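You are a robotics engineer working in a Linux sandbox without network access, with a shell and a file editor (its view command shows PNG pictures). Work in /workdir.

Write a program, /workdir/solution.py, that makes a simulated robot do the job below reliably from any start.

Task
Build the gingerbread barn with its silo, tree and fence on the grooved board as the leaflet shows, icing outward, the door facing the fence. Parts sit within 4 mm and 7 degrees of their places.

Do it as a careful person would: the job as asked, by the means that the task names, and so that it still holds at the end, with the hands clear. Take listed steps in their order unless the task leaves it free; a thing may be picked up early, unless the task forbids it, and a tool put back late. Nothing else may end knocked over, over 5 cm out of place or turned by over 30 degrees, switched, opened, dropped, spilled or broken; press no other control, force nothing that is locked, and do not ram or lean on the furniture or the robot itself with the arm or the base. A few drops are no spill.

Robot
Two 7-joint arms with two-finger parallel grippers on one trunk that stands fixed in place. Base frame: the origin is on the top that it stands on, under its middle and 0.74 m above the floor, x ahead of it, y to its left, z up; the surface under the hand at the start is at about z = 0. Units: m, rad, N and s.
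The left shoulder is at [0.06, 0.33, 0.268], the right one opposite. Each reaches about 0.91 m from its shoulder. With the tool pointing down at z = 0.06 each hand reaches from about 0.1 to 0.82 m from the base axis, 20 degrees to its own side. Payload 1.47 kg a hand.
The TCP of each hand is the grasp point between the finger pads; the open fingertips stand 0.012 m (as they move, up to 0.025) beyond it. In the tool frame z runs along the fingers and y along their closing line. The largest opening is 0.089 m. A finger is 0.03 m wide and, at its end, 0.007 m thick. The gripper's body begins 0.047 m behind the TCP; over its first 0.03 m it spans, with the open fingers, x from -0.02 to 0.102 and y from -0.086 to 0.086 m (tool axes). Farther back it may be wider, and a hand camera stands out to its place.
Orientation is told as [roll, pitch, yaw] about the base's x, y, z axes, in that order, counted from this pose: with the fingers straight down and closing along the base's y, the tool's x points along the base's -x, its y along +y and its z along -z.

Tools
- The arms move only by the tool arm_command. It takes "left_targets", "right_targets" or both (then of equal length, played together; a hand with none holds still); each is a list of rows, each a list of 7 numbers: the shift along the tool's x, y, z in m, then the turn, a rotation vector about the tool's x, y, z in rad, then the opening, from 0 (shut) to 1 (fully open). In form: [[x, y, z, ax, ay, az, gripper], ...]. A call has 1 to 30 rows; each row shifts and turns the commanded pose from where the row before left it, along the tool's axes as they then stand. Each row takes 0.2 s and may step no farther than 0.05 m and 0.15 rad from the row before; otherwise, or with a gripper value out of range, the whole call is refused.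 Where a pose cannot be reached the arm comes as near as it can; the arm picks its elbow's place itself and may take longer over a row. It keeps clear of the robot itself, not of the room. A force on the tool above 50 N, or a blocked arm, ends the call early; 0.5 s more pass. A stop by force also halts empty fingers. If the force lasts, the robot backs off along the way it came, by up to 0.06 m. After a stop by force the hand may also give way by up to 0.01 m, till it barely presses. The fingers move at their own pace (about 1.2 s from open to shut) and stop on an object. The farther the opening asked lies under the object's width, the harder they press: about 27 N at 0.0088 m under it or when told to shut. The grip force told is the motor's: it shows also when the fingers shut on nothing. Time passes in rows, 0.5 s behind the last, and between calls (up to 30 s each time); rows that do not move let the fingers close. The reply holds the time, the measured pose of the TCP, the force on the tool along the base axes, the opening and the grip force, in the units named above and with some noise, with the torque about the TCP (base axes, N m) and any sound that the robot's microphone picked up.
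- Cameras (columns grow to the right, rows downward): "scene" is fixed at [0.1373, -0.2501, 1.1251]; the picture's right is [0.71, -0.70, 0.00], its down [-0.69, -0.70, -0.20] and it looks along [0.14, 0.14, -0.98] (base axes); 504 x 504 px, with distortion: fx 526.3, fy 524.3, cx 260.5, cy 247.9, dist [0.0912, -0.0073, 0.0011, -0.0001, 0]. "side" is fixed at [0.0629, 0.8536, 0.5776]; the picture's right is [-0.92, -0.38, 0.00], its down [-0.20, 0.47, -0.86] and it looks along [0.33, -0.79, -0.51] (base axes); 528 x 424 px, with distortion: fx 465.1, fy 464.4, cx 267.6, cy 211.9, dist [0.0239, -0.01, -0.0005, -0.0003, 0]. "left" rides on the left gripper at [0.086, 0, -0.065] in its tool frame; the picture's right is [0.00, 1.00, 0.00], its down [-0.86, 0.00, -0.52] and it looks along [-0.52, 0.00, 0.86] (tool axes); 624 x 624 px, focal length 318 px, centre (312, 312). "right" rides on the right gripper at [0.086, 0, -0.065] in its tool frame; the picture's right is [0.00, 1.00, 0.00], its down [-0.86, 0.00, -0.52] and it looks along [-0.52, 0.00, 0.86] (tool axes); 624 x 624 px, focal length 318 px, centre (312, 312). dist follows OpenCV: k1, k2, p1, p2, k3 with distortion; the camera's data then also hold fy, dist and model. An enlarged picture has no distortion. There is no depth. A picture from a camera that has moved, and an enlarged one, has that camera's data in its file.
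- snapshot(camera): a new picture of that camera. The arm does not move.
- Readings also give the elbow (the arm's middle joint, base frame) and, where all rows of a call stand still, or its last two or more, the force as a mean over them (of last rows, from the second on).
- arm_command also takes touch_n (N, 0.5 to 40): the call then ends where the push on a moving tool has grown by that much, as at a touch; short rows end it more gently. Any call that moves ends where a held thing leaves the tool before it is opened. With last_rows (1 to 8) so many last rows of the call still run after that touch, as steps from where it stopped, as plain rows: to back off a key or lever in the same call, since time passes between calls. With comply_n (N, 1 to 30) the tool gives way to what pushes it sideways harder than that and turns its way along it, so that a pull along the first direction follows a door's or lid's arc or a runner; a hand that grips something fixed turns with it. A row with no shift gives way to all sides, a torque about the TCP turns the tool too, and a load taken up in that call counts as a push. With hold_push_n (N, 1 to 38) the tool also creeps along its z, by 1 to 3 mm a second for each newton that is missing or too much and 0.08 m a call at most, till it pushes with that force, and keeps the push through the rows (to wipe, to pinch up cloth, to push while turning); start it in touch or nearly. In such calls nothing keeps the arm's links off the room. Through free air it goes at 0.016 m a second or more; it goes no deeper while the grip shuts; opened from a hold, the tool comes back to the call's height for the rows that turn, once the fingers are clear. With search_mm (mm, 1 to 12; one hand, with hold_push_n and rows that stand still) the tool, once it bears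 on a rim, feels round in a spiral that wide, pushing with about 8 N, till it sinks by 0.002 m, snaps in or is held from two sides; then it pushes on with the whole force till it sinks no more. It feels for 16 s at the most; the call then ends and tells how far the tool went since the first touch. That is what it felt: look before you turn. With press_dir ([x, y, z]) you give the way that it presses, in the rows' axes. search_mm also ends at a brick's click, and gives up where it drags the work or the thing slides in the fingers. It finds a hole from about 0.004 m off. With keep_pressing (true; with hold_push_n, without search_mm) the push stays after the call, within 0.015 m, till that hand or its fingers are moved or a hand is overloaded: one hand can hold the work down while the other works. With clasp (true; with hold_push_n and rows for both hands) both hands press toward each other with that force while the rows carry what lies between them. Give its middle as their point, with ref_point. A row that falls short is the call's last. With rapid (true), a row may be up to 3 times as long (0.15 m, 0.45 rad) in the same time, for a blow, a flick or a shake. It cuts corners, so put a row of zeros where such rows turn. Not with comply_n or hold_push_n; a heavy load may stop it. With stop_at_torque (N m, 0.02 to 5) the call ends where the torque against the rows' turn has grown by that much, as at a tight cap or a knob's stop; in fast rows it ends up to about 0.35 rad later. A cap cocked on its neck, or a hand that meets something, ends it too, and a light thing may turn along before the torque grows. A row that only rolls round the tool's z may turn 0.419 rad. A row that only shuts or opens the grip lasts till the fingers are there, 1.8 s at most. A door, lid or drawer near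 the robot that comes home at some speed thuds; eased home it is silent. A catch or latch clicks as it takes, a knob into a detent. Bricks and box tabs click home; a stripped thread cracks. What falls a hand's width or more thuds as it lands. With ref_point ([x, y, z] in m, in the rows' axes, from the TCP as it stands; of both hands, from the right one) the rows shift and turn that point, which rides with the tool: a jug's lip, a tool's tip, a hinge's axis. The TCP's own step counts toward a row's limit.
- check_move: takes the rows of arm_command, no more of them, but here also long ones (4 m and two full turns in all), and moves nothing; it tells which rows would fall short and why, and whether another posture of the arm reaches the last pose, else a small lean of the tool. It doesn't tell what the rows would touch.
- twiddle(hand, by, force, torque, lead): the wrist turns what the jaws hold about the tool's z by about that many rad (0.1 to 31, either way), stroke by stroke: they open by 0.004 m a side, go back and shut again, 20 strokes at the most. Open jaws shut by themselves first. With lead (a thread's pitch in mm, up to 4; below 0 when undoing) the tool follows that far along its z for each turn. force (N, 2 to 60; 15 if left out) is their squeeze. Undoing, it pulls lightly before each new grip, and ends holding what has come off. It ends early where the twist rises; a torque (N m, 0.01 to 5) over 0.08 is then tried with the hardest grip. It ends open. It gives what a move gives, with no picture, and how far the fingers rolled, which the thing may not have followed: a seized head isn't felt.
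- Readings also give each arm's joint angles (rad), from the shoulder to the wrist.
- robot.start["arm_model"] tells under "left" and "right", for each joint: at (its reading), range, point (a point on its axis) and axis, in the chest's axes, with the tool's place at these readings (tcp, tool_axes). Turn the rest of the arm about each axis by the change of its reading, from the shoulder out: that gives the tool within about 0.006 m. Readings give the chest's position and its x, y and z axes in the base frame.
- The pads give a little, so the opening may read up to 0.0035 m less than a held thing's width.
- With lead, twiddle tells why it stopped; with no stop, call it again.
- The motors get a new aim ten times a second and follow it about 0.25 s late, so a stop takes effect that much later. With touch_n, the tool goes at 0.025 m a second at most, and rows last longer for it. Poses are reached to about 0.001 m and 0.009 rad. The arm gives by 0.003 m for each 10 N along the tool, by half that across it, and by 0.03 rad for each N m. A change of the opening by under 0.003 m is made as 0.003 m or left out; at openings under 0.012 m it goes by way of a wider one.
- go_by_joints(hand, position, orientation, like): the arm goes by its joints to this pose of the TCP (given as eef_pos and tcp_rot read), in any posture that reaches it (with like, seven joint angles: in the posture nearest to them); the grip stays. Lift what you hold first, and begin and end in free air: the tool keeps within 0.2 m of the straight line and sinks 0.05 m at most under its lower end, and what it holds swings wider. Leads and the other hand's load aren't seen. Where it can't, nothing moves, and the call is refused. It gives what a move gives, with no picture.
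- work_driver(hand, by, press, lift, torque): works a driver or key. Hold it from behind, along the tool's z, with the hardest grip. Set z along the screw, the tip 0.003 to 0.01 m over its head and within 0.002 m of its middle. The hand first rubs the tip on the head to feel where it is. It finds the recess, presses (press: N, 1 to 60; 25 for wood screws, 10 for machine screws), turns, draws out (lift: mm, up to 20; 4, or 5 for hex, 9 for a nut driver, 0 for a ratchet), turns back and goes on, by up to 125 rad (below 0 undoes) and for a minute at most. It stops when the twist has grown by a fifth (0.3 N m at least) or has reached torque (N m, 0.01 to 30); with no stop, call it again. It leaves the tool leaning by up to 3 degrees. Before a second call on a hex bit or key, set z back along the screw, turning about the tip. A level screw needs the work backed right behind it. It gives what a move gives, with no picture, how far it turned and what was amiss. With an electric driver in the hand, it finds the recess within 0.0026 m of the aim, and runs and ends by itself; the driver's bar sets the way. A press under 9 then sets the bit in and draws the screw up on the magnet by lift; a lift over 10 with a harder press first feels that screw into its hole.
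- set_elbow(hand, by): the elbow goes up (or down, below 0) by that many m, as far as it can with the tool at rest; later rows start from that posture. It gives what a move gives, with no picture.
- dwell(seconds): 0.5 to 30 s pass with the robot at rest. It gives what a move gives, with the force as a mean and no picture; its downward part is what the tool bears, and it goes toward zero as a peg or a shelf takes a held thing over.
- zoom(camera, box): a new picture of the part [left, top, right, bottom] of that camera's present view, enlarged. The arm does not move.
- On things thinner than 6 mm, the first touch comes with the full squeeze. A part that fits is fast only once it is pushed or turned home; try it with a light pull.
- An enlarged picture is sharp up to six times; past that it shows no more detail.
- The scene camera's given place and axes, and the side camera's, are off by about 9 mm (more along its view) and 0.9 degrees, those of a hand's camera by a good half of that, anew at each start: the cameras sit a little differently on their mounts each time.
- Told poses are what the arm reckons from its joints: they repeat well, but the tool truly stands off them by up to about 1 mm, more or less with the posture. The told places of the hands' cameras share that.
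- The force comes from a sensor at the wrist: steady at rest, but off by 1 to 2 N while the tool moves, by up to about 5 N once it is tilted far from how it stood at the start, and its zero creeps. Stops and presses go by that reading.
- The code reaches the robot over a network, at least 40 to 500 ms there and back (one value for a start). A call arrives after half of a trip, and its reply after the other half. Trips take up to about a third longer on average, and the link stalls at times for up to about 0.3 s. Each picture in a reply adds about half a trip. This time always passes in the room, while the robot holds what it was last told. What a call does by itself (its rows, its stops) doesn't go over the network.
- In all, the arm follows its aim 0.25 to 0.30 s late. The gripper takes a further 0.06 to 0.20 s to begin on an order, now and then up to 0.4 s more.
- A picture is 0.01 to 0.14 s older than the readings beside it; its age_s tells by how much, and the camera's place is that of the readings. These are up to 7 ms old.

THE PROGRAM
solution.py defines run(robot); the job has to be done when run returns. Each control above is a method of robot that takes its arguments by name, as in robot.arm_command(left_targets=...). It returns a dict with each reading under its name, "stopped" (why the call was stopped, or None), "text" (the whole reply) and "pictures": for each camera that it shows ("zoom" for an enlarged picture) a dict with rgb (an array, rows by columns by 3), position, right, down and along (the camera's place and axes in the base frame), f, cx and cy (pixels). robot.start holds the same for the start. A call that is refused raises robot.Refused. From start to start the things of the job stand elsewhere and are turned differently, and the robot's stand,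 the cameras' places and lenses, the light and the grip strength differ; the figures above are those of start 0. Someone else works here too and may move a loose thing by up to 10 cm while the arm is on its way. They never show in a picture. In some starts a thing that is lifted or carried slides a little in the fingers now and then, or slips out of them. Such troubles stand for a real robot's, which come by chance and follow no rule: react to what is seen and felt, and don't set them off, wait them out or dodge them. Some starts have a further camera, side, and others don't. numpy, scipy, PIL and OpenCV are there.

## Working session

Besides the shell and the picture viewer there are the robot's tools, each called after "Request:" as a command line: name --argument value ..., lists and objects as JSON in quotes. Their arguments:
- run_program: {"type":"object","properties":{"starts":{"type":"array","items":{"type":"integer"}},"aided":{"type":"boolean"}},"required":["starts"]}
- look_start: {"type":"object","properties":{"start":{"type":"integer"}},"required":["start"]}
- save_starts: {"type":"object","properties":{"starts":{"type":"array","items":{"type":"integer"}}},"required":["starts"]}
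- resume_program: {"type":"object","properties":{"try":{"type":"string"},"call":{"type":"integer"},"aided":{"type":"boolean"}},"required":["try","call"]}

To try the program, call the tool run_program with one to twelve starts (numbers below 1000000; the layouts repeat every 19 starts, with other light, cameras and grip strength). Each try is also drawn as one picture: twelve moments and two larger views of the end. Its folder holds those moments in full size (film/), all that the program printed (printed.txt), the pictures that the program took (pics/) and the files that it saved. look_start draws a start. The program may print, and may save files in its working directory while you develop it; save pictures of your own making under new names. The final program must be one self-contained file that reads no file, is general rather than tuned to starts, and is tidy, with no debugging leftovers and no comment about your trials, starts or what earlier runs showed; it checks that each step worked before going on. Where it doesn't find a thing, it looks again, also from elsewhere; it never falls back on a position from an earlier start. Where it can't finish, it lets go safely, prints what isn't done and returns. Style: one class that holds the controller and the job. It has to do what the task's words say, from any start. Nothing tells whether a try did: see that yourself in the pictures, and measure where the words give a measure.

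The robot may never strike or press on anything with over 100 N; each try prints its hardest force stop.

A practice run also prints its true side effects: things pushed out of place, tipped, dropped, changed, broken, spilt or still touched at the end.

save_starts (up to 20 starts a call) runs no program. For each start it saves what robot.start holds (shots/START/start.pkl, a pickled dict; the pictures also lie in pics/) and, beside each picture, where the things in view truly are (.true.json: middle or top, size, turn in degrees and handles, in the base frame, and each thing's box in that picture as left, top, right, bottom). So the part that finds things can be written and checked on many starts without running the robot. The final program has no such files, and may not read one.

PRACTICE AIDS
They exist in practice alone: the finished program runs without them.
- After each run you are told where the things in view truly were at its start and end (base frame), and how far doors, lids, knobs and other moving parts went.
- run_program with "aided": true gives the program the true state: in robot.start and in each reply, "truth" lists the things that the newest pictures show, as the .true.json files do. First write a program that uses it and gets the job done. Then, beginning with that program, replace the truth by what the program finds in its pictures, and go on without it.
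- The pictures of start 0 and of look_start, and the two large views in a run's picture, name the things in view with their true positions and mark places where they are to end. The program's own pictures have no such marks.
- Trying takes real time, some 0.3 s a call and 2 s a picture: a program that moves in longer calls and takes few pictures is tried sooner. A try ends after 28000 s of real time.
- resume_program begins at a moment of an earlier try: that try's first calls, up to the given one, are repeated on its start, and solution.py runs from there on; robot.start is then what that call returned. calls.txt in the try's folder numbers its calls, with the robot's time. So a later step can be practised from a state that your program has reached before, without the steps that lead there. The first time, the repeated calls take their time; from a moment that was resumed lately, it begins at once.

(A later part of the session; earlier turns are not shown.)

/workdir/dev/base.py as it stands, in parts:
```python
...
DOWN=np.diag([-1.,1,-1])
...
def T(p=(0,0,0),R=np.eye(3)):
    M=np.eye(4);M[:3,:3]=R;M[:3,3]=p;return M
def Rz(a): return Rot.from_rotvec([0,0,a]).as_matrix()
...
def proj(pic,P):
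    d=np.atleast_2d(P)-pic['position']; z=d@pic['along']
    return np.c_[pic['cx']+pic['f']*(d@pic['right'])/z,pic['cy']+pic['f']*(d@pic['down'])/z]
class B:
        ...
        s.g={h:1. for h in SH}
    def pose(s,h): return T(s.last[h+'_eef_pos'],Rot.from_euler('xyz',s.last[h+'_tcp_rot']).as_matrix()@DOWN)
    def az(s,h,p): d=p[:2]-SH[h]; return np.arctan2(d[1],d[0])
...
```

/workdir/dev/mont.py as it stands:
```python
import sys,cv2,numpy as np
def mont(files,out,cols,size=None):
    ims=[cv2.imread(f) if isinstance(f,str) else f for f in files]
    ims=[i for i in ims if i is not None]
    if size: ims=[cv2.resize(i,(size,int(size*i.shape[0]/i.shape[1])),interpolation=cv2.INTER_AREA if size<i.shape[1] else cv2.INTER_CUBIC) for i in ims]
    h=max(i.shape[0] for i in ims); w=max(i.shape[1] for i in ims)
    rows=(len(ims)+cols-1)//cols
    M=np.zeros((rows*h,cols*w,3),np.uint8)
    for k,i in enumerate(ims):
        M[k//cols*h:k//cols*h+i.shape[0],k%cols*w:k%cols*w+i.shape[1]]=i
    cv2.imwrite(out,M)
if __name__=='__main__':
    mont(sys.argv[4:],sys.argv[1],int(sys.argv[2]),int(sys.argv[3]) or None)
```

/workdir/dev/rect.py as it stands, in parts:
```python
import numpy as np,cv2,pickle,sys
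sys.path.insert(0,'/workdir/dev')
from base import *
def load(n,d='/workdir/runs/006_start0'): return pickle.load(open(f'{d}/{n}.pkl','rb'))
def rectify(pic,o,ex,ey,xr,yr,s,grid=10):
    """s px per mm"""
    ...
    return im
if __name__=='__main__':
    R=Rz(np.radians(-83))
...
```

View /tmp/m1.png

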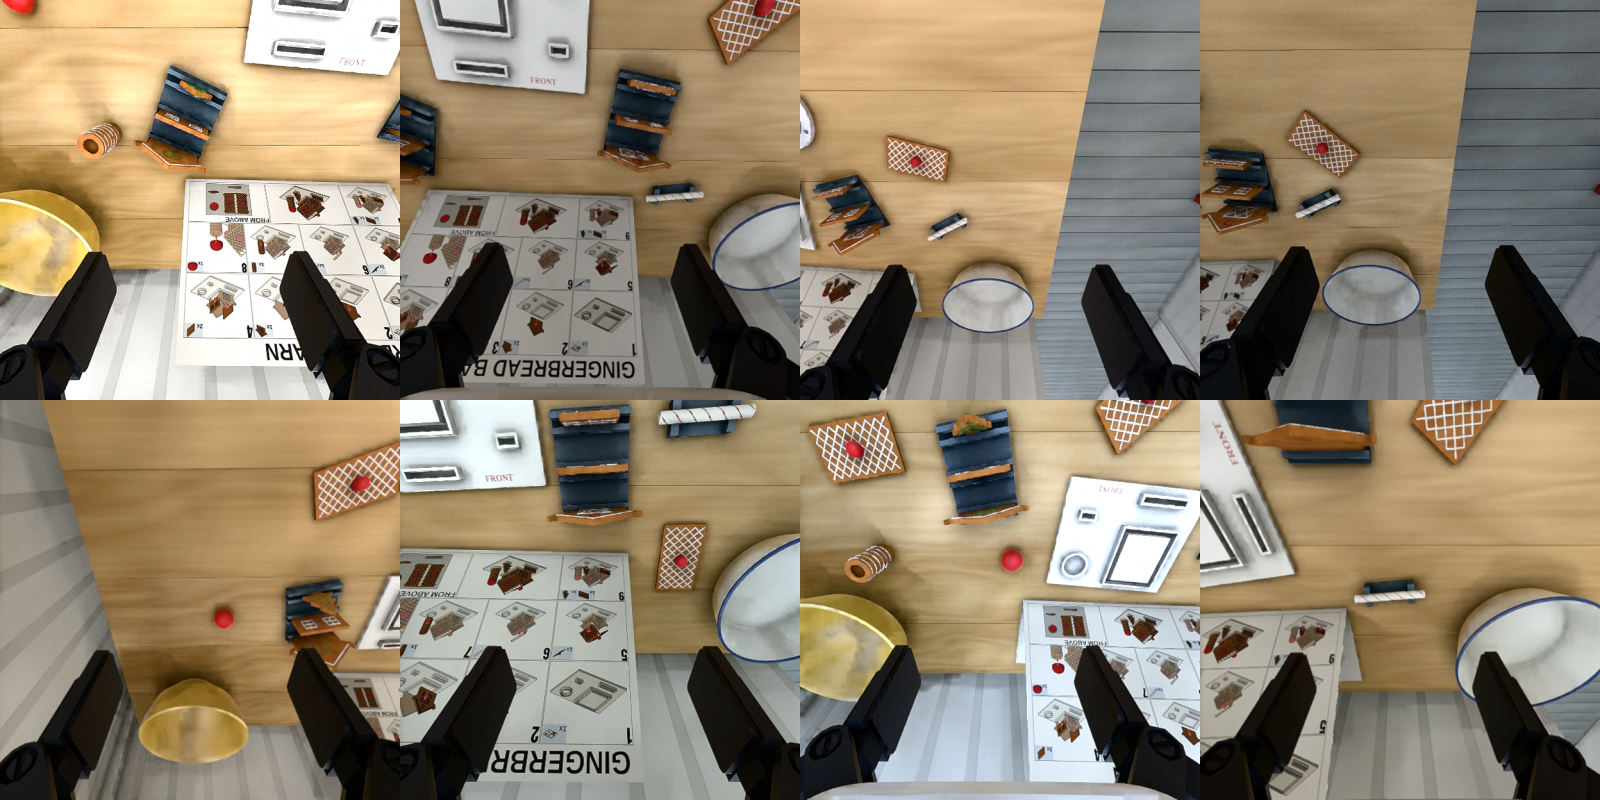

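```bash
cd /workdir; cat > dev/vis.py <<'E'
import numpy as np, cv2
from types import SimpleNamespace as NS
from scipy.spatial.transform import Rotation as Rot
MM=0.001
def unit(v): return v/np.maximum(np.linalg.norm(v,axis=-1,keepdims=True),1e-12)
def frame(place=(0,0,0),turn=(0,0,0)):
    M=np.eye(4);M[:3,:3]=Rot.from_rotvec(turn).as_matrix();M[:3,3]=place;return M
def apply(M,P): return np.asarray(P)@M[:3,:3].T+M[:3,3]
inv=np.linalg.inv
def ring(r,z,c=(0,0),n=24):
    a=np.arange(n)*2*np.pi/n
    return np.c_[c[0]+r*np.cos(a),c[1]+r*np.sin(a),np.full(n,z)]
def box(x0,x1,y0,y1,z0,z1):
    return [[(x0,y0,z),(x1,y0,z),(x1,y1,z),(x0,y1,z)] for z in(z0,z1)]
def plate(outline,t=7): return [[(x,y,z) for x,z in outline] for y in(-t/2,t/2)]
def rim(cx,cy,hx,hy,ox,oy,z0,z1):
    return [box(cx-ox,cx+ox,cy+hy,cy+oy,z0,z1),box(cx-ox,cx+ox,cy-oy,cy-hy,z0,z1),box(cx-ox,cx-hx,cy-hy,cy+hy,z0,z1),box(cx+hx,cx+ox,cy-hy,cy+hy,z0,z1)]
def tube(c,r0,r1,z0,z1,n=24):
    return [[[ring(r,z,c,n)[j%n] for r,j in((r0,i),(r1,i),(r1,i+1),(r0,i+1))] for z in(z0,z1)] for i in range(n)]
def shape(solids,paints,bevel=0.,counts=None,keep=None):
    planes=[];starts=[];S=[];cn=[];k=0
    if isinstance(paints,str):paints=[paints]*len(solids)
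    for (low,high),paint in zip(solids,paints):
        low=np.array(low,float)*MM;high=np.array(high,float)*MM;n=len(low);nx=np.roll(np.arange(n),-1)
        cap=np.cross(low[1]-low[0],low[2]-low[1])
        N=unit(np.vstack([np.cross(low[nx]-low,high-low),cap,cap]));A=np.vstack([low,low[0],high[0]])
        N*=np.sign(((A-(low+high).mean(0)/2)*N).sum(1))[:,None]
        starts.append(sum(map(len,planes)));planes.append(np.c_[N,-(N*A).sum(1)])
        for i in range(n):
            for a,b,f,g in((low[i],low[nx[i]],n,i),(high[i],high[nx[i]],n+1,i),(low[i],high[i],i-1 if i else n-1,i)):
                c=max(1,int(np.linalg.norm(b-a)/0.002)) if counts is None else counts[k];cn.append(c);k+=1
                for t in(np.arange(c)+.5)/c:S.append((a+t*(b-a),unit(b-a),N[f],N[g],paint))
    s=NS(planes=np.vstack(planes),starts=np.array(starts),bevel=bevel*MM,counts=cn)
    P,t,n1,n2,pt=(np.array(x) for x in zip(*S))
    if keep is None: keep=(gap(s,P+5e-4*n1-2e-4*n2)>-1e-5)&(gap(s,P+5e-4*n2-2e-4*n1)>-1e-5)|((n1*n2).sum(1)>.7)
    s.keep=keep;s.points,s.along,s.n1,s.n2,s.paint=P[keep],t[keep],n1[keep],n2[keep],pt[keep]
    return s
def gap(s,P):
    return np.maximum.reduceat(P@s.planes[:,:3].T+s.planes[:,3],s.starts,axis=1).min(1)
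def hidden(s,P,eye,slack=3e-4):
    a=P@s.planes[:,:3].T+s.planes[:,3]+slack;b=s.planes[:,:3]@eye+s.planes[:,3]+slack
    d=a-b;d[np.abs(d)<1e-12]=1e-12;t=a/d
    enter=np.maximum.reduceat(np.where(d>0,t,0),s.starts,axis=1);leave=np.minimum.reduceat(np.where(d<0,t,1),s.starts,axis=1)
    return (np.maximum(enter,0)<np.minimum(leave,1)).any(1)
def ramp(x,a,b): return np.clip((x-a)/(b-a),0,1)
def make_view(pic,fix=np.eye(4)):
    told=np.eye(4);told[:3,:3]=Rot.from_matrix(np.c_[pic['right'],pic['down'],pic['along']]).as_matrix();told[:3,3]=pic['position']
    rgb=cv2.GaussianBlur(pic['rgb'].astype('f4'),(0,0),0.8)
    L=np.log(rgb+8);a=L[...,0]-L[...,1];b=L[...,1]-L[...,2]
    low=rgb.min(2)
    maps=dict(biscuit=ramp(a-0.1*b,0.2,0.33)*ramp(a-0.5*b,0.6,0.4),red=ramp(a-0.5*b,0.4,0.7),blue=ramp(a+b,-0.1,-0.3),white=low/255)
    return NS(told=told,pose=told@fix,f=pic['f'],c=np.array([pic['cx'],pic['cy']])-.5,rgb=rgb,maps=maps)
def project(v,P):
    Q=(P-v.pose[:3,3])@v.pose[:3,:3]
    return Q[:,:2]/np.maximum(Q[:,2:],1e-3)*v.f+v.c,Q[:,2]
def outline(v,s,pose,others=(),creases=False):
    eye=apply(inv(pose),v.pose[:3,3]);ray=unit(eye-s.points)
    f1=(ray*s.n1).sum(1);f2=(ray*s.n2).sum(1)
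    if creases: use=(s.n1[:,2]>.9)&(f1>0); front=np.ones(len(f1),bool)
    else: use=f1*f2<0; front=f1>0
    i=np.flatnonzero(use);m=unit(np.cross(s.along[i],ray[i]))
    out=np.where(front[i,None],s.n2[i]-s.n1[i]*(s.n1[i]*s.n2[i]).sum(1)[:,None],s.n1[i]-s.n2[i]*(s.n1[i]*s.n2[i]).sum(1)[:,None])
    m*=np.sign((m*out).sum(1))[:,None]
    P=s.points[i]
    ok=~hidden(s,P+4e-4*m,eye) if not creases else ~hidden(s,P+2e-4*s.n1[i],eye,1e-5)
    if not creases:
        ok&=~hidden(s,P+1e-3*m-0.2*ray[i],eye)
    W=apply(pose,P);mw=m@pose[:3,:3].T
    for o,op in others:
        q=inv(op)
        for d in(-1e-3,1e-3): ok&=~hidden(o,apply(q,W+d*mw),apply(q,v.pose[:3,3]))
    uv,z=project(v,W);ok&=(z>.02)&(uv>3).all(1)&(uv<np.array(v.rgb.shape[1::-1])-4).all(1)
    i=i[ok];m=m[ok]
    inset=s.bevel*(((s.n1[i]+s.n2[i])*m).sum(1)/(1+(s.n1[i]*s.n2[i]).sum(1))-1)*(not creases)
    return i,W[ok]-inset[:,None]*mw[ok],mw[ok],s.along[i]@pose[:3,:3].T
def edges(v,s,pose,reach,others=(),creases=False):
    i,P,m,t=outline(v,s,pose,others,creases)
    if not len(i): return i,P,m,np.zeros(0),np.zeros(0)
    uv,z=project(v,P);tan=unit(project(v,P+1e-4*t)[0]-uv);nor=np.c_[-tan[:,1],tan[:,0]]
    gain=((project(v,P+1e-4*m)[0]-uv)*nor).sum(1)/1e-4;nor*=np.sign(gain)[:,None];gain=np.abs(gain)
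    half=int(np.clip(reach*np.median(gain),3,70))+4;st=np.arange(-half,half+1)
    def profile(im):
        acc=0
        for k in(-1.5,0,1.5):
            g=(uv[:,None]+k*tan[:,None]+st[None,:,None]*nor[:,None]).astype('f4')
            acc=acc+cv2.remap(im,g[...,0],g[...,1],cv2.INTER_LINEAR,borderMode=cv2.BORDER_REPLICATE)
        return acc/3
    c=profile(v.rgb);g=np.linalg.norm(c[:,4:-2]-c[:,2:-4],axis=2)
    F=np.zeros(c.shape[:2],'f4')
    for p in set(s.paint[i]): F[s.paint[i]==p]=profile(v.maps[p])[s.paint[i]==p]
    drop=np.clip(F[:,:-6]-F[:,6:],0,1)
    peak=np.zeros(g.shape,bool);peak[:,1:-1]=(g[:,1:-1]>=g[:,:-2])&(g[:,1:-1]>g[:,2:])
    x=st[3:-3]/gain[:,None]
    sc=peak*np.sqrt(g*drop)*np.exp(-.5*(x/max(reach,2/np.median(gain)))**2)
    k=np.clip(sc.argmax(1),1,g.shape[1]-2);r=np.arange(len(k))
    a,b,d=g[r,k-1],g[r,k],g[r,k+1]
    off=(st[3:-3][k]+np.clip(.5*(a-d)/np.minimum(a-2*b+d,-1e-6),-1,1))/gain
    w=peak[r,k]*ramp(drop[r,k],0.05,0.3)*ramp(b,4,20)
    return i,P,m,off,w
def lever(P,m,F):
    R=F[:3,:3];return np.c_[m@R,np.cross(P-F[:3,3],m)@R]
def draw(v,items,scale=1):
    im=cv2.resize(np.clip(v.rgb,0,255).astype('u1')[...,::-1],None,fx=scale,fy=scale,interpolation=cv2.INTER_CUBIC).copy()
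    for P,m,off,w in items:
        for p,q,ww in zip(project(v,P)[0],project(v,P+m*off[:,None])[0],w):
            p=((p+.5)*scale-.5);q=((q+.5)*scale-.5)
            if ww>0:cv2.line(im,tuple(np.round(p*16).astype(int)),tuple(np.round(q*16).astype(int)),(0,0,255),1,cv2.LINE_AA,4)
            cv2.circle(im,tuple(np.round(p*16).astype(int)),14,(0,255,0) if ww>0 else (255,0,255),-1,cv2.LINE_AA,4)
    return im
E
cat > dev/fitboard.py <<'E'
import sys;sys.path.insert(0,'/workdir/dev')
from vis import *
from rect import load
from base import DOWN,T
import pickle
np.set_printoptions(precision=3,suppress=True,linewidth=200)
G=dict(hx=115,hy=92,z0=8,z1=20,zp=20,zr=20,zs=20,bx=-39,by=23,px=38,py=44,ix=47,iy=53,ox=51,oy=56.5,rx=76,ry=48,r0=20,r1=25,tx=79,ty=-41,tix=11.2,tiy=4.5,tox=15,toy=8.2,fx=-39,fy=-74,fix=35.5,fiy=4.5,fox=39.3,foy=8.2)
def board(g,ref=None):
    g=NS(**g)
    s=[box(-g.hx,g.hx,-g.hy,g.hy,0,g.z0),box(g.bx-g.px,g.bx+g.px,g.by-g.py,g.by+g.py,g.z0,g.zp)]+rim(g.bx,g.by,g.ix,g.iy,g.ox,g.oy,g.z0,g.z1)+tube((g.rx,g.ry),g.r0,g.r1,g.z0,g.zr)+rim(g.tx,g.ty,g.tix,g.tiy,g.tox,g.toy,g.z0,g.zs)+rim(g.fx,g.fy,g.fix,g.fiy,g.fox,g.foy,g.z0,g.zs)
    return shape(s,'white',0,ref and ref.counts,ref and ref.keep)
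if __name__=='__main__':
  res={}
  for h,H in(('left','L'),('right','R')):
    pics=[load(f'board{H}{i}') for i in range(8) if (H,i)!=('R',6)]
    for p in pics[:4]:
        r=p['read'];tl=T(r[h+'_eef_pos'],Rot.from_euler('xyz',r[h+'_tcp_rot']).as_matrix()@DOWN);M=inv(tl)@make_view(p).told
        print(M[:3,3]*1000,Rot.from_matrix(M[:3,:3]).as_euler('xyz',degrees=True),p['f'])
    V=[make_view(p) for p in pics];fix=np.eye(4);pose=frame([.315,.054,0],[0,0,np.radians(-83)]);g=dict(G);df=0
    keys=[k for k in g if k not in('hx','hy','z1')]
    for it,reach in enumerate([12,8,6,4,3,2,1.5,1,1,1,1]):
        s=board(g);free=it>=5
        D=[(board({**g,k:g[k]+.1},s).points-s.points)/1e-4 for k in keys] if free else []
        J=[];O=[];W=[];items=[]
        for v in V:
            v.pose=v.told@fix
            i,P,m,off,w=edges(v,s,pose,reach*MM,creases=True);items.append((P,m,off,w))
            J.append(np.c_[lever(P,m,pose),-lever(P,m,v.pose),np.array([((d[i]@pose[:3,:3].T)*m).sum(1) for d in D]).reshape(len(D),len(i)).T]);O.append(off);W.append(w)
        n=[len(o) for o in O];J=np.vstack(J);O=np.concatenate(O);W=np.concatenate(W)
        sig=np.r_[.01,.01,.003,.001,.001,.05,[.006]*3,[.01]*3,[.003]*len(D)];x=np.zeros(len(sig))
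        for _ in range(8):
            w=W/(1+((O-J@x)/(reach*MM*.3))**2)**2/(3e-4)**2
            x=np.linalg.solve(J.T@(J*w[:,None])+np.diag(sig**-2.),J.T@(w*O))
        pose=pose@frame(x[:3],x[3:6]);fix=fix@frame(x[6:9],x[9:12])
        for k,d in zip(keys,x[12:]):g[k]+=d*1000
        e=(O-J@x);print(it,np.median(np.abs(e[W>0]))*1000,(W>0).mean())
    print(pose[:3,3]*1000,Rot.from_matrix(pose[:3,:3]).as_rotvec(degrees=True),'fix',fix[:3,3]*1000,Rot.from_matrix(fix[:3,:3]).as_rotvec(degrees=True))
    print({k:round(float(x),2) for k,x in g.items()})
    for v,(P,m,off,w) in zip(V,items):
        j=lever(P,m,pose)[:,[0,1,5]];ww=w/(1+(off/5e-4)**2)**2
        d=np.linalg.solve(j.T@(j*ww[:,None]),j.T@(ww*off));print('   per view',d[:2]*1000,np.degrees(d[2]).round(2))
    res[h]=(fix,pose)
    if h=='left':cv2.imwrite('/tmp/m1.png',np.hstack([draw(V[k],[items[k]],1.5) for k in(0,4)]))
  pickle.dump(res,open('/workdir/dev/cal0.pkl','wb'))
E
python3 dev/fitboard.py
```

```text
[ 86.199   0.853 -64.91 ] [-31.173   0.006  89.981] 648.0
[ 85.292   0.079 -64.914] [-31.168  -0.063  90.09 ] 658.8
[ 86.671  -0.733 -65.16 ] [-31.114   0.008  90.099] 658.8
[ 87.175   0.05  -64.651] [-31.126   0.042  90.03 ] 658.8
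0 0.8760672380148807 0.9163914315372275
1 0.6366365145515371 0.9952134788435765
2 0.611794720833554 0.9941587666379393
3 0.5782847700548915 0.9869769223403236
4 0.5413254004563415 0.9680168533946184
5 0.11647715315464757 0.9408216029876473
6 0.10030176430143076 0.9923693993347682
7 0.09124785265182266 0.992062714355708
8 0.09036264847492399 0.9918659349274794
9 0.09034415495618445 0.9917679341434732
10 0.0901687306285704 0.9917679341434732
[315.034  54.733   0.105] [  0.023   0.036 -82.988] fix [ 4.543  2.19  10.247] [-0.419  0.024  0.826]
{'hx': 115.0, 'hy': 92.0, 'z0': 7.19, 'z1': 20.0, 'zp': 20.07, 'zr': 20.37, 'zs': 20.0, 'bx': -38.21, 'by': 24.04, 'px': 37.36, 'py': 42.99, 'ix': 45.94, 'iy': 51.53, 'ox': 49.31, 'oy': 54.96, 'rx': 74.1, 'ry': 46.05, 'r0': 19.54, 'r1': 24.23, 'tx': 76.26, 'ty': -40.29, 'tix': 10.75, 'tiy': 4.27, 'tox': 14.29, 'toy': 7.71, 'fx': -38.25, 'fy': -72.32, 'fix': 34.94, 'fiy': 4.28, 'fox': 38.23, 'foy': 7.7}
   per view [-0.054 -0.001] 0.01
   per view [-0.115 -0.023] -0.01
   per view [ 0.065 -0.02 ] 0.0
   per view [-0.121  0.018] 0.01
   per view [ 0.025 -0.018] -0.02
   per view [ 0.153 -0.055] 0.0
   per view [-0.033  0.032] -0.01
   per view [0.075 0.039] -0.0
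[ 85.077  -0.153 -64.518] [-31.141  -0.006  90.056] 645.9
[ 86.392  -0.772 -64.213] [-31.126   0.003  90.017] 661.0
[ 86.919   0.339 -64.467] [-31.063  -0.097  90.067] 661.0
[ 86.444   0.862 -64.63 ] [-31.096   0.057  90.115] 658.8
0 0.7434415970955167 0.9866003890209639
1 0.6144341707330606 0.9946196061551705
2 0.5893525168037216 0.994727781364321
3 0.5733504721913152 0.9874112330535829
4 0.5505740783966767 0.9748251748251748
5 0.12992206599577208 0.933197074010327
6 0.11970284114161785 0.992423410563303
7 0.10897611399266457 0.9917627677100495
8 0.10747628657348983 0.9915431081823174
9 0.10669686085349397 0.991530084699153
10 0.10675346554576916 0.991310086899131
[315.81   53.639   0.096] [  0.112  -0.109 -82.389] fix [-1.838 -5.023  0.307] [-0.609 -0.161 -0.86 ]
{'hx': 115.0, 'hy': 92.0, 'z0': 7.32, 'z1': 20.0, 'zp': 20.02, 'zr': 19.82, 'zs': 20.36, 'bx': -38.08, 'by': 24.15, 'px': 37.55, 'py': 43.0, 'ix': 46.01, 'iy': 51.37, 'ox': 49.42, 'oy': 54.92, 'rx': 74.18, 'ry': 46.11, 'r0': 19.54, 'r1': 24.3, 'tx': 76.26, 'ty': -40.13, 'tix': 10.74, 'tiy': 4.26, 'tox': 14.33, 'toy': 7.72, 'fx': -38.07, 'fy': -72.21, 'fix': 34.94, 'fiy': 4.25, 'fox': 38.31, 'foy': 7.73}
   per view [-0.039  0.016] -0.01
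   per view [ 0.003 -0.041] -0.0
   per view [ 0.021 -0.083] 0.0
   per view [-0.198  0.014] 0.01
   per view [0.145 0.204] -0.0
   per view [ 0.022 -0.025] 0.02
   per view [0.03  0.016] -0.01
```

View /tmp/m1.png

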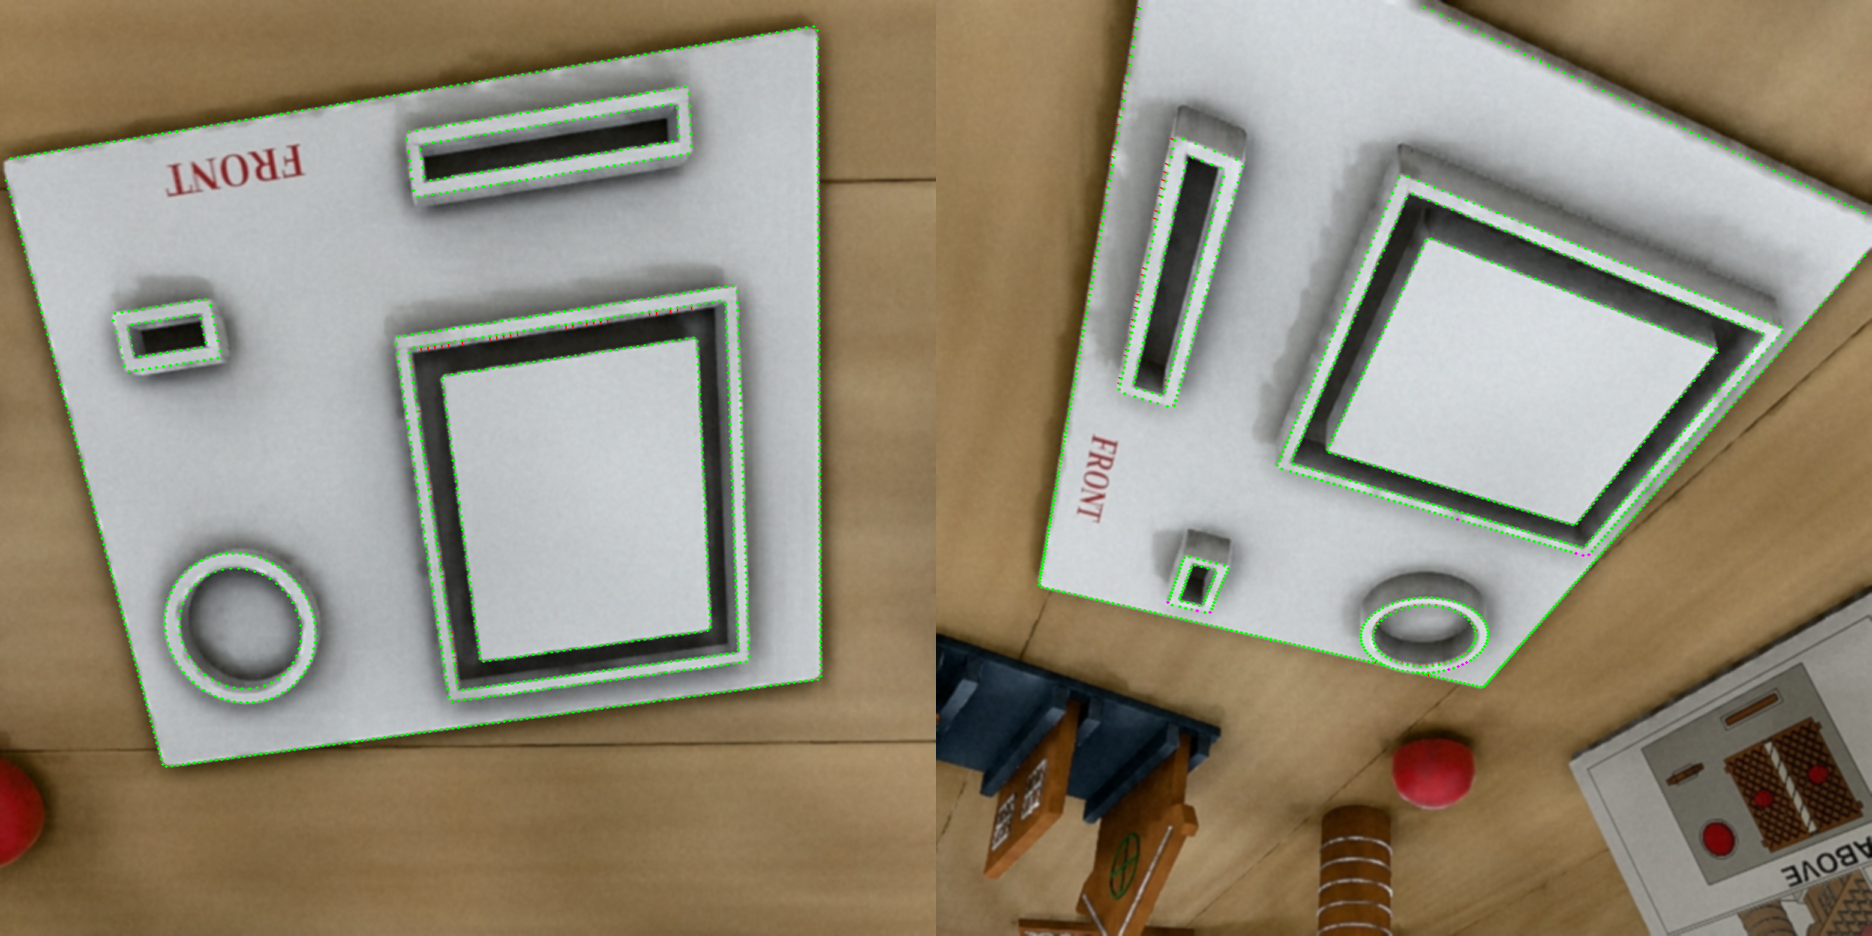

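```bash
cd /workdir
python3 - <<'E'
import re
p='/workdir/dev/vis.py';s=open(p).read()
s=s.replace("""    rgb=cv2.GaussianBlur(pic['rgb']""","""    if 'read' in pic:
        h=min(('left','right'),key=lambda h:np.linalg.norm(pic['read'][h+'_eef_pos']-told[:3,3]))
        Rm=Rot.from_euler('xyz',[-31.15,0,90],degrees=True).as_matrix()
        told[:3,3]=pic['read'][h+'_eef_pos']+told[:3,:3]@Rm.T@[.086,0,-.065]
    rgb=cv2.GaussianBlur(pic['rgb']""")
open(p,'w').write(s)
E
python3 dev/fitboard.py | grep -v -E "^[0-9] "
cat > dev/r2.py <<'E'
import sys;sys.path.insert(0,'/workdir/dev')
from vis import *
from rect import *
from mont import mont
cal=pickle.load(open('/workdir/dev/cal0.pkl','rb'))
def cpic(n,h,d='/workdir/runs/006_start0'):
    p=load(n,d);M=make_view(p,cal[h][0]).pose
    return dict(p,position=M[:3,3],right=M[:3,0],down=M[:3,1],along=M[:3,2])
if __name__=='__main__':
    R=Rz(np.radians(-94));a=rectify(cpic('dg2','left'),np.array([.377,.279,.006])+R[:,1]*.0035,R[:,0],[0,0,1],(-70,70),(-5,105),5)
    R=Rz(np.radians(-96));b=rectify(cpic('wg0','right'),np.array([.317,-.193,.006])-R[:,1]*.0035,R[:,0],[0,0,1],(-70,70),(-5,105),6)
    c=rectify(cpic('tree0','right'),np.array([.214,-.181,.006])-R[:,1]*.0035,R[:,0],[0,0,1],(-35,35),(-5,85),7)
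    R=Rz(np.radians(-94));d=rectify(cpic('rackL0','left'),np.array([.325,.282,.018]),R[:,0],R[:,1],(-70,70),(-75,75),4)
    e=rectify(cpic('stick0','left'),np.array([.353,.419,.019]),Rz(np.radians(-100))[:,1],-Rz(np.radians(-100))[:,0],(-65,65),(-25,25),5)
    M=np.zeros((1270,1400,3),'u1');M[:660,:840]=b;M[:630,850:850+490]=c;M[665:1265,:560]=d;M[665:915,600:1250]=e
    cv2.imwrite('/tmp/m1.png',M)
E
python3 dev/r2.py
```

```text
[ 86.026  -0.035 -64.966] [-31.173   0.006  89.981] 648.0
[ 86.02    0.206 -64.973] [-31.168  -0.063  90.09 ] 658.8
[ 85.959   0.139 -65.054] [-31.114   0.008  90.099] 658.8
[ 85.973  -0.003 -65.036] [-31.126   0.042  90.03 ] 658.8
10 0.10217523507542113 0.9912787849093582
[314.794  53.792  -0.442] [  0.009   0.039 -82.757] fix [ 4.211  1.291 10.555] [-0.467  0.146  0.624]
{'hx': 115.0, 'hy': 92.0, 'z0': 7.1, 'z1': 20.0, 'zp': 20.07, 'zr': 20.35, 'zs': 20.11, 'bx': -38.21, 'by': 24.07, 'px': 37.35, 'py': 42.96, 'ix': 45.93, 'iy': 51.48, 'ox': 49.3, 'oy': 54.94, 'rx': 74.13, 'ry': 46.05, 'r0': 19.51, 'r1': 24.23, 'tx': 76.28, 'ty': -40.22, 'tix': 10.76, 'tiy': 4.23, 'tox': 14.31, 'toy': 7.74, 'fx': -38.18, 'fy': -72.27, 'fix': 34.92, 'fiy': 4.27, 'fox': 38.27, 'foy': 7.71}
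   per view [-0.049 -0.021] 0.01
   per view [-0.015  0.051] -0.01
   per view [ 0.004 -0.068] 0.01
   per view [-0.135  0.134] 0.01
   per view [ 0.031 -0.095] -0.01
   per view [0.115 0.051] 0.01
   per view [ 0.018 -0.085] -0.02
   per view [0.043 0.026] 0.0
[ 85.99    0.091 -65.013] [-31.141  -0.006  90.056] 645.9
[ 85.972   0.023 -65.037] [-31.126   0.003  90.017] 661.0
[ 85.901   0.211 -65.131] [-31.063  -0.097  90.067] 661.0
[ 85.939   0.107 -65.081] [-31.096   0.057  90.115] 658.8
10 0.1110300527989838 0.9926373626373627
[314.974  53.726   0.263] [  0.018  -0.055 -82.296] fix [-2.157 -5.413  0.479] [-0.61  -0.086 -0.927]
{'hx': 115.0, 'hy': 92.0, 'z0': 7.39, 'z1': 20.0, 'zp': 20.0, 'zr': 20.13, 'zs': 20.01, 'bx': -38.05, 'by': 24.03, 'px': 37.57, 'py': 43.03, 'ix': 46.08, 'iy': 51.44, 'ox': 49.44, 'oy': 55.0, 'rx': 74.13, 'ry': 46.04, 'r0': 19.52, 'r1': 24.28, 'tx': 76.34, 'ty': -40.25, 'tix': 10.7, 'tiy': 4.25, 'tox': 14.29, 'toy': 7.73, 'fx': -38.04, 'fy': -72.35, 'fix': 35.08, 'fiy': 4.23, 'fox': 38.4, 'foy': 7.74}
   per view [-0.188 -0.14 ] -0.03
   per view [-0.134  0.045] -0.01
   per view [-0.012 -0.022] -0.0
   per view [0.067 0.077] -0.0
   per view [0.047 0.062] 0.01
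   per view [ 0.086 -0.063] 0.04
   per view [0.036 0.   ] -0.02
```

View /tmp/m1.png

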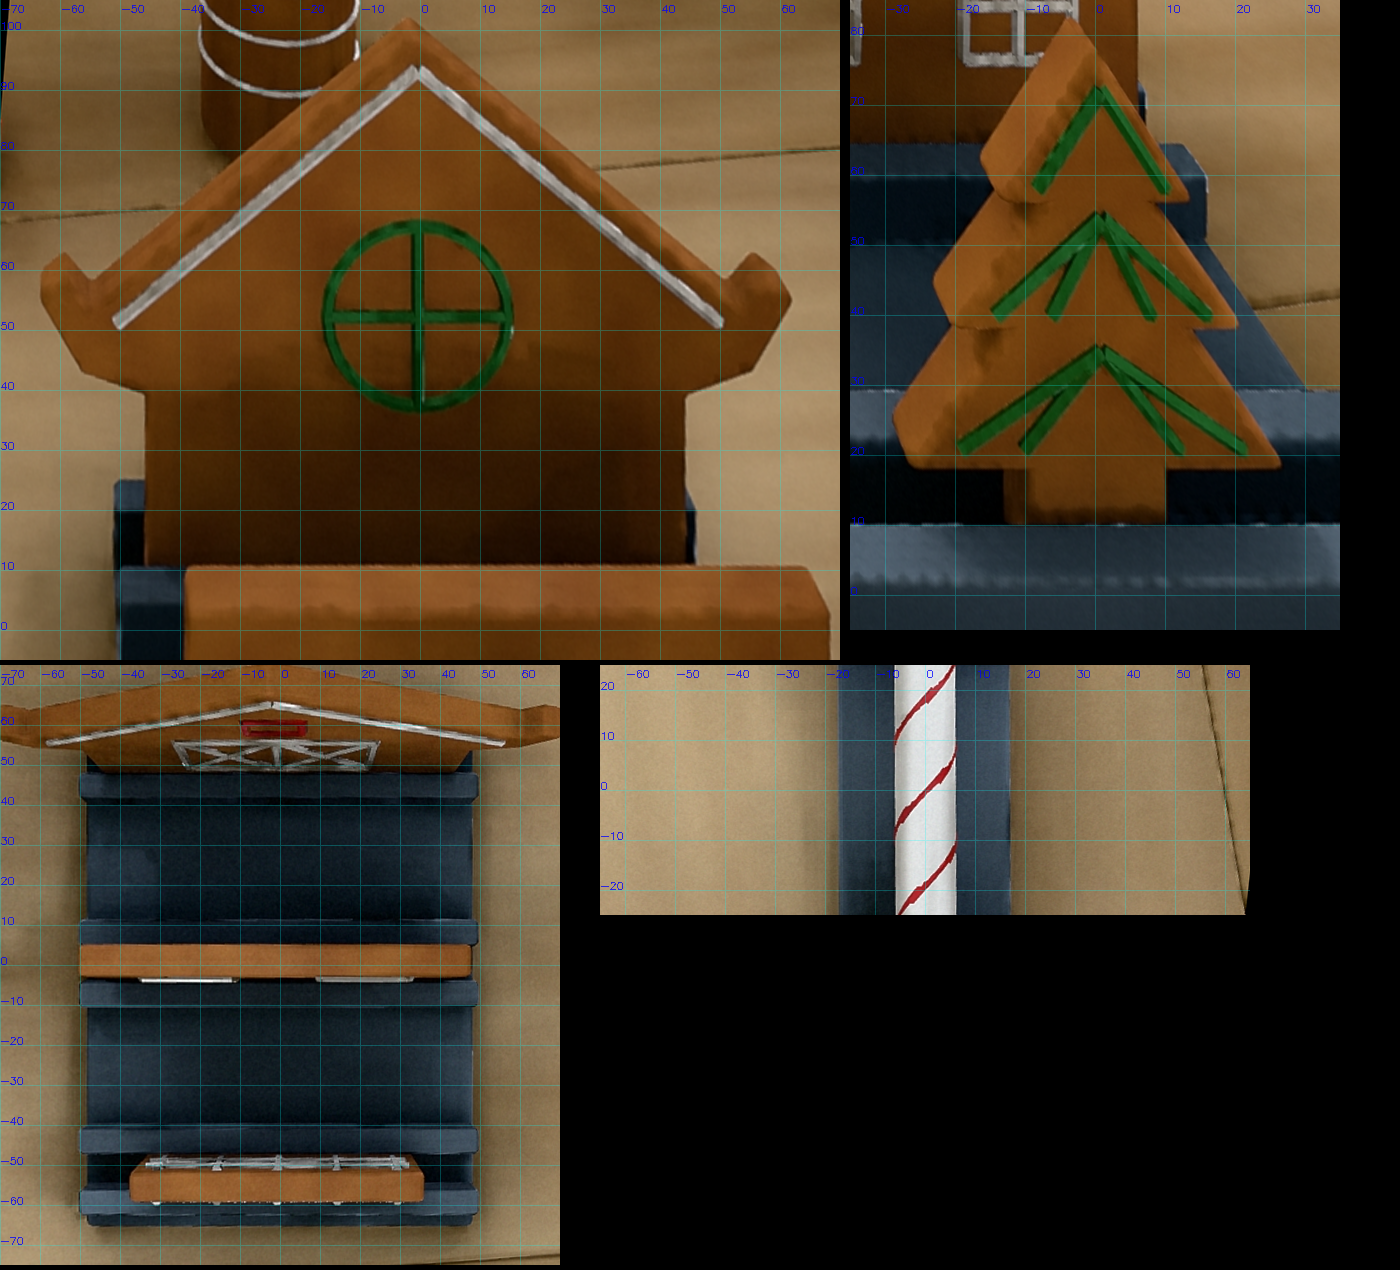

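```bash
cd /workdir; cat > dev/fitparts.py <<'E'
import sys;sys.path.insert(0,'/workdir/dev')
from vis import *
from rect import load
from mont import mont
import pickle
np.set_printoptions(precision=2,suppress=True,linewidth=200)
cal=pickle.load(open('/workdir/dev/cal0.pkl','rb'))
def both(o): return [plate(o),plate([(-x,z) for x,z in o])]
def gable(g):
    s=np.array([np.cos(np.radians(g.a)),-np.sin(np.radians(g.a))]);n=np.array([-s[1],s[0]]);top=np.array([0,g.h])
    e0=top+s*g.L;e1=e0+n*g.eh;e2=e1+s*g.ew;sh=(g.w,g.h-g.w*np.tan(np.radians(g.a)))
    return [plate([(-g.w,0),(g.w,0),sh,(0,g.h),(-sh[0],sh[1])])]+both([(g.w,g.z1),(g.x2,g.z2),e0,sh])+both([(g.x2,g.z2),e2,e1,e0]),'biscuit',g.bev
def slab(g): return [box(-g.w,g.w,-g.t,g.t,0,g.h)],'biscuit',g.bev
def tree(g): return [box(-g.w,g.w,-3.5,3.5,0,g.z1),plate([(-g.a1,g.z1),(g.a1,g.z1),(g.b1,g.z2),(-g.b1,g.z2)]),plate([(-g.a2,g.z2),(g.a2,g.z2),(g.b2,g.z3),(-g.b2,g.z3)]),plate([(-g.a3,g.z3),(g.a3,g.z3),(0,g.h)])],'biscuit',g.bev
def roof(g): return [box(-g.w,g.w,-g.l,g.l,0,g.t),(ring(g.r,g.t,(g.kx,0)),ring(g.r1,g.z1,(g.kx,0))),(ring(g.r1,g.z1,(g.kx,0)),ring(g.r2,g.h,(g.kx,0)))],['biscuit','red','red'],g.bev
def silo(g): return [(ring(g.r,0),ring(g.r,g.h))],'biscuit',0
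def dome(g):
    rs=[(g.r0,g.z0),(g.r1,14),(g.r2,20),(g.r3,25),(g.r4,28.5),(3,g.h)]
    return [(ring(*a),ring(*b)) for a,b in zip(rs,rs[1:])],'red',0
def stick(g): return [[ring(g.r,z)[:,[2,0,1]] for z in(-g.l,g.l)]],'white',0
def rack(g): return [box(-g.w,g.w,-g.l,g.l,0,g.z0)]+[box(-g.w2,g.w2,y+a,y+b,g.z0,g.z1) for y in(-g.p,0,g.p) for a,b in((g.i,g.o),(-g.o,-g.i))],'blue',g.bev
def rest(g): return [box(-g.l,g.l,-g.w,g.w,0,g.z0)]+[box(a,b,c,d,g.z0,g.z1) for a,b in((g.i,g.l),(-g.l,-g.i)) for c,d in((g.j,g.w),(-g.w,-g.j))],'blue',g.bev
def fit(fn,g,fixed,p,yaw,names,h,others=(),zs=1e-4):
    V=[make_view(load(n),cal[h][0]) for n in names];pose=frame(np.array(p)+[0,0,cal[h][1][2,3]],[0,0,np.radians(yaw)])
    keys=[k for k in g if k not in fixed and k!='bev']
    mk=lambda g,r=None:shape(*fn(NS(**g)),r and r.counts,r and r.keep)
    for it,reach in enumerate([4,3,2,2,1.5,1.5,1,1,1,1]):
        s=mk(g);D=[(mk({**g,k:g[k]+.1},s).points-s.points)/1e-4 for k in keys] if it>1 else []
        J=[];O=[];W=[];items=[]
        for v in V:
            i,P,m,off,w=edges(v,s,pose,reach*MM,others);items.append((P,m,off,w))
            J.append(np.c_[lever(P,m,pose),np.array([((d[i]@pose[:3,:3].T)*m).sum(1) for d in D]).reshape(len(D),len(i)).T]);O.append(off);W.append(w)
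        J=np.vstack(J);O=np.concatenate(O);W=np.concatenate(W)
        sig=np.r_[.005,.005,zs*.01,1e-5,1e-5,.02,[.001]*len(D)];x=np.zeros(len(sig))
        for _ in range(8):
            w=W/(1+((O-J@x)/(reach*MM*.3))**2)**2/(3e-4)**2
            x=np.linalg.solve(J.T@(J*w[:,None])+np.diag(sig**-2.),J.T@(w*O))
        pose=pose@frame(x[:3],x[3:6])
        for k,d in zip(keys,x[6:]):g[k]+=d*1000
    e=O-J@x
    print(fn.__name__,'res',(np.median(np.abs(e[W>0]))*1000).round(3),(W>0).mean().round(2),pose[:3,3]*1000,Rot.from_matrix(pose[:3,:3]).as_rotvec(degrees=True),{k:round(float(x),2) for k,x in g.items()})
    ims.append(draw(V[0],[items[0]]));return mk(g),pose
ims=[]
RK=dict(w=50,w2=50,l=68,z0=6,z1=18,p=52,i=4.5,o=10.5,bev=.8)
L=[fit(rack,dict(RK),(),[.325,.282,0],-94,['rackL2','rackL0','rackL1','rackL3','rackL4'],'left')]
GB=dict(w=45,h=98,a=40,L=69,eh=7.5,ew=7,z1=39.5,x2=56,z2=43,bev=.8)
L.append(fit(slab,dict(w=43,t=3.5,h=56,bev=.8),(),[.325,.282,.006],-94,['rackL2','rackL0','rackL1','rackL3','rackL4','dg2'],'left',L))
fit(gable,dict(GB),(),[.377,.279,.006],-94,['dg0','dg1','dg2','dg3','rackL2','rackL4'],'left',L)
fit(gable,dict(GB),(),[.317,-.193,.006],-96,['wg0','wg1','wg2'],'right')
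fit(slab,dict(w=34,t=3.5,h=38,bev=.8),(),[.274,.286,.006],-94,['fence0','rackL0','rackL1','rackL3','rackL4','dg2'],'left',L)
fit(tree,dict(w=10,z1=18,a1=27,b1=12,z2=38,a2=20.5,b2=8,z3=56,a3=13.5,h=76,bev=.8),(),[.214,-.181,.006],-96,['tree0','tree1','tree2'],'right')
fit(roof,dict(w=34.5,l=59,t=6,r=10,r1=9.5,z1=19,r2=6,h=24,kx=0,bev=.5),('z1',),[.378,-.464,0],-71,['roof1','roof0','roof2','roof3'],'right')
fit(silo,dict(r=18,h=86),(),[.439,-.202,0],0,['silo0','silo2','wg0','dome2'],'right')
fit(dome,dict(r0=20,z0=6,r1=20,r2=17.5,r3=13,r4=8,h=30),(),[.434,-.113,0],0,['dome2','dome1','silo0'],'right')
S=fit(stick,dict(r=6,l=56),(),[.353,.419,.02],-100,['stick3','stick0','stick1','stick2'],'left',zs=1)
fit(rest,dict(l=40,w=18,z0=6,z1=19,i=30,j=7,bev=.8),(),[.353,.419,0],-100,['stick3','stick0','stick1','stick2'],'left',[S])
mont([i[::-1,::-1] for i in ims[2:3]+ims[5:]+ims[:1]],'/tmp/m1.png',4,480)
E
python3 dev/fitparts.py
```

```text
rack res 0.096 0.69 [325.57 282.41  -0.44] [  0.     0.   -94.01] {'w': 49.46, 'w2': 50.03, 'l': 67.93, 'z0': 6.68, 'z1': 18.12, 'p': 52.14, 'i': 4.56, 'o': 10.85, 'bev': 0.8}
slab res 0.099 1.0 [325.53 282.43   5.56] [ -0.     0.   -94.01] {'w': 42.74, 't': 3.49, 'h': 56.21, 'bev': 0.8}
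gable res 0.095 1.0 [377.43 278.99   5.56] [  0.    -0.   -93.98] {'w': 45.0, 'h': 98.01, 'a': 40.04, 'L': 71.06, 'eh': 7.04, 'ew': 5.45, 'z1': 38.31, 'x2': 56.23, 'z2': 42.26, 'bev': 0.8}
gable res 0.072 0.67 [ 317.16 -192.66    6.26] [ -0.    -0.   -95.97] {'w': 45.04, 'h': 98.11, 'a': 40.05, 'L': 70.94, 'eh': 7.08, 'ew': 5.47, 'z1': 38.34, 'x2': 56.23, 'z2': 42.46, 'bev': 0.8}
slab res 0.098 0.98 [273.41 286.02   5.56] [ -0.    -0.   -93.99] {'w': 34.07, 't': 3.44, 'h': 38.18, 'bev': 0.8}
tree res 0.103 0.81 [ 213.84 -181.16    6.26] [ -0.     0.   -95.97] {'w': 10.04, 'z1': 17.49, 'a1': 27.44, 'b1': 11.55, 'z2': 37.46, 'a2': 21.46, 'b2': 6.83, 'z3': 55.61, 'a3': 14.17, 'h': 77.17, 'bev': 0.8}
roof res 0.146 0.98 [ 377.78 -464.05    0.26] [ -0.     0.   -70.59] {'w': 34.63, 'l': 59.1, 't': 6.71, 'r': 10.0, 'r1': 9.59, 'z1': 19.0, 'r2': 6.78, 'h': 23.18, 'kx': 0.1, 'bev': 0.5}
silo res 0.174 0.81 [ 439.68 -202.45    0.26] [-0.   -0.    2.76] {'r': 19.09, 'h': 86.57}
dome res 0.105 1.0 [ 434.54 -112.78    0.26] [0.   0.   0.23] {'r0': 19.77, 'z0': 6.79, 'r1': 20.14, 'r2': 18.62, 'r3': 15.5, 'r4': 10.76, 'h': 30.0}
stick res 0.053 0.98 [352.96 418.66  19.75] [  0.     0.   -99.69] {'r': 6.08, 'l': 55.22}
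rest res 0.066 1.0 [352.96 418.64  -0.44] [  0.     0.   -99.73] {'l': 40.11, 'w': 18.02, 'z0': 5.09, 'z1': 19.25, 'i': 30.01, 'j': 6.15, 'bev': 0.8}
```

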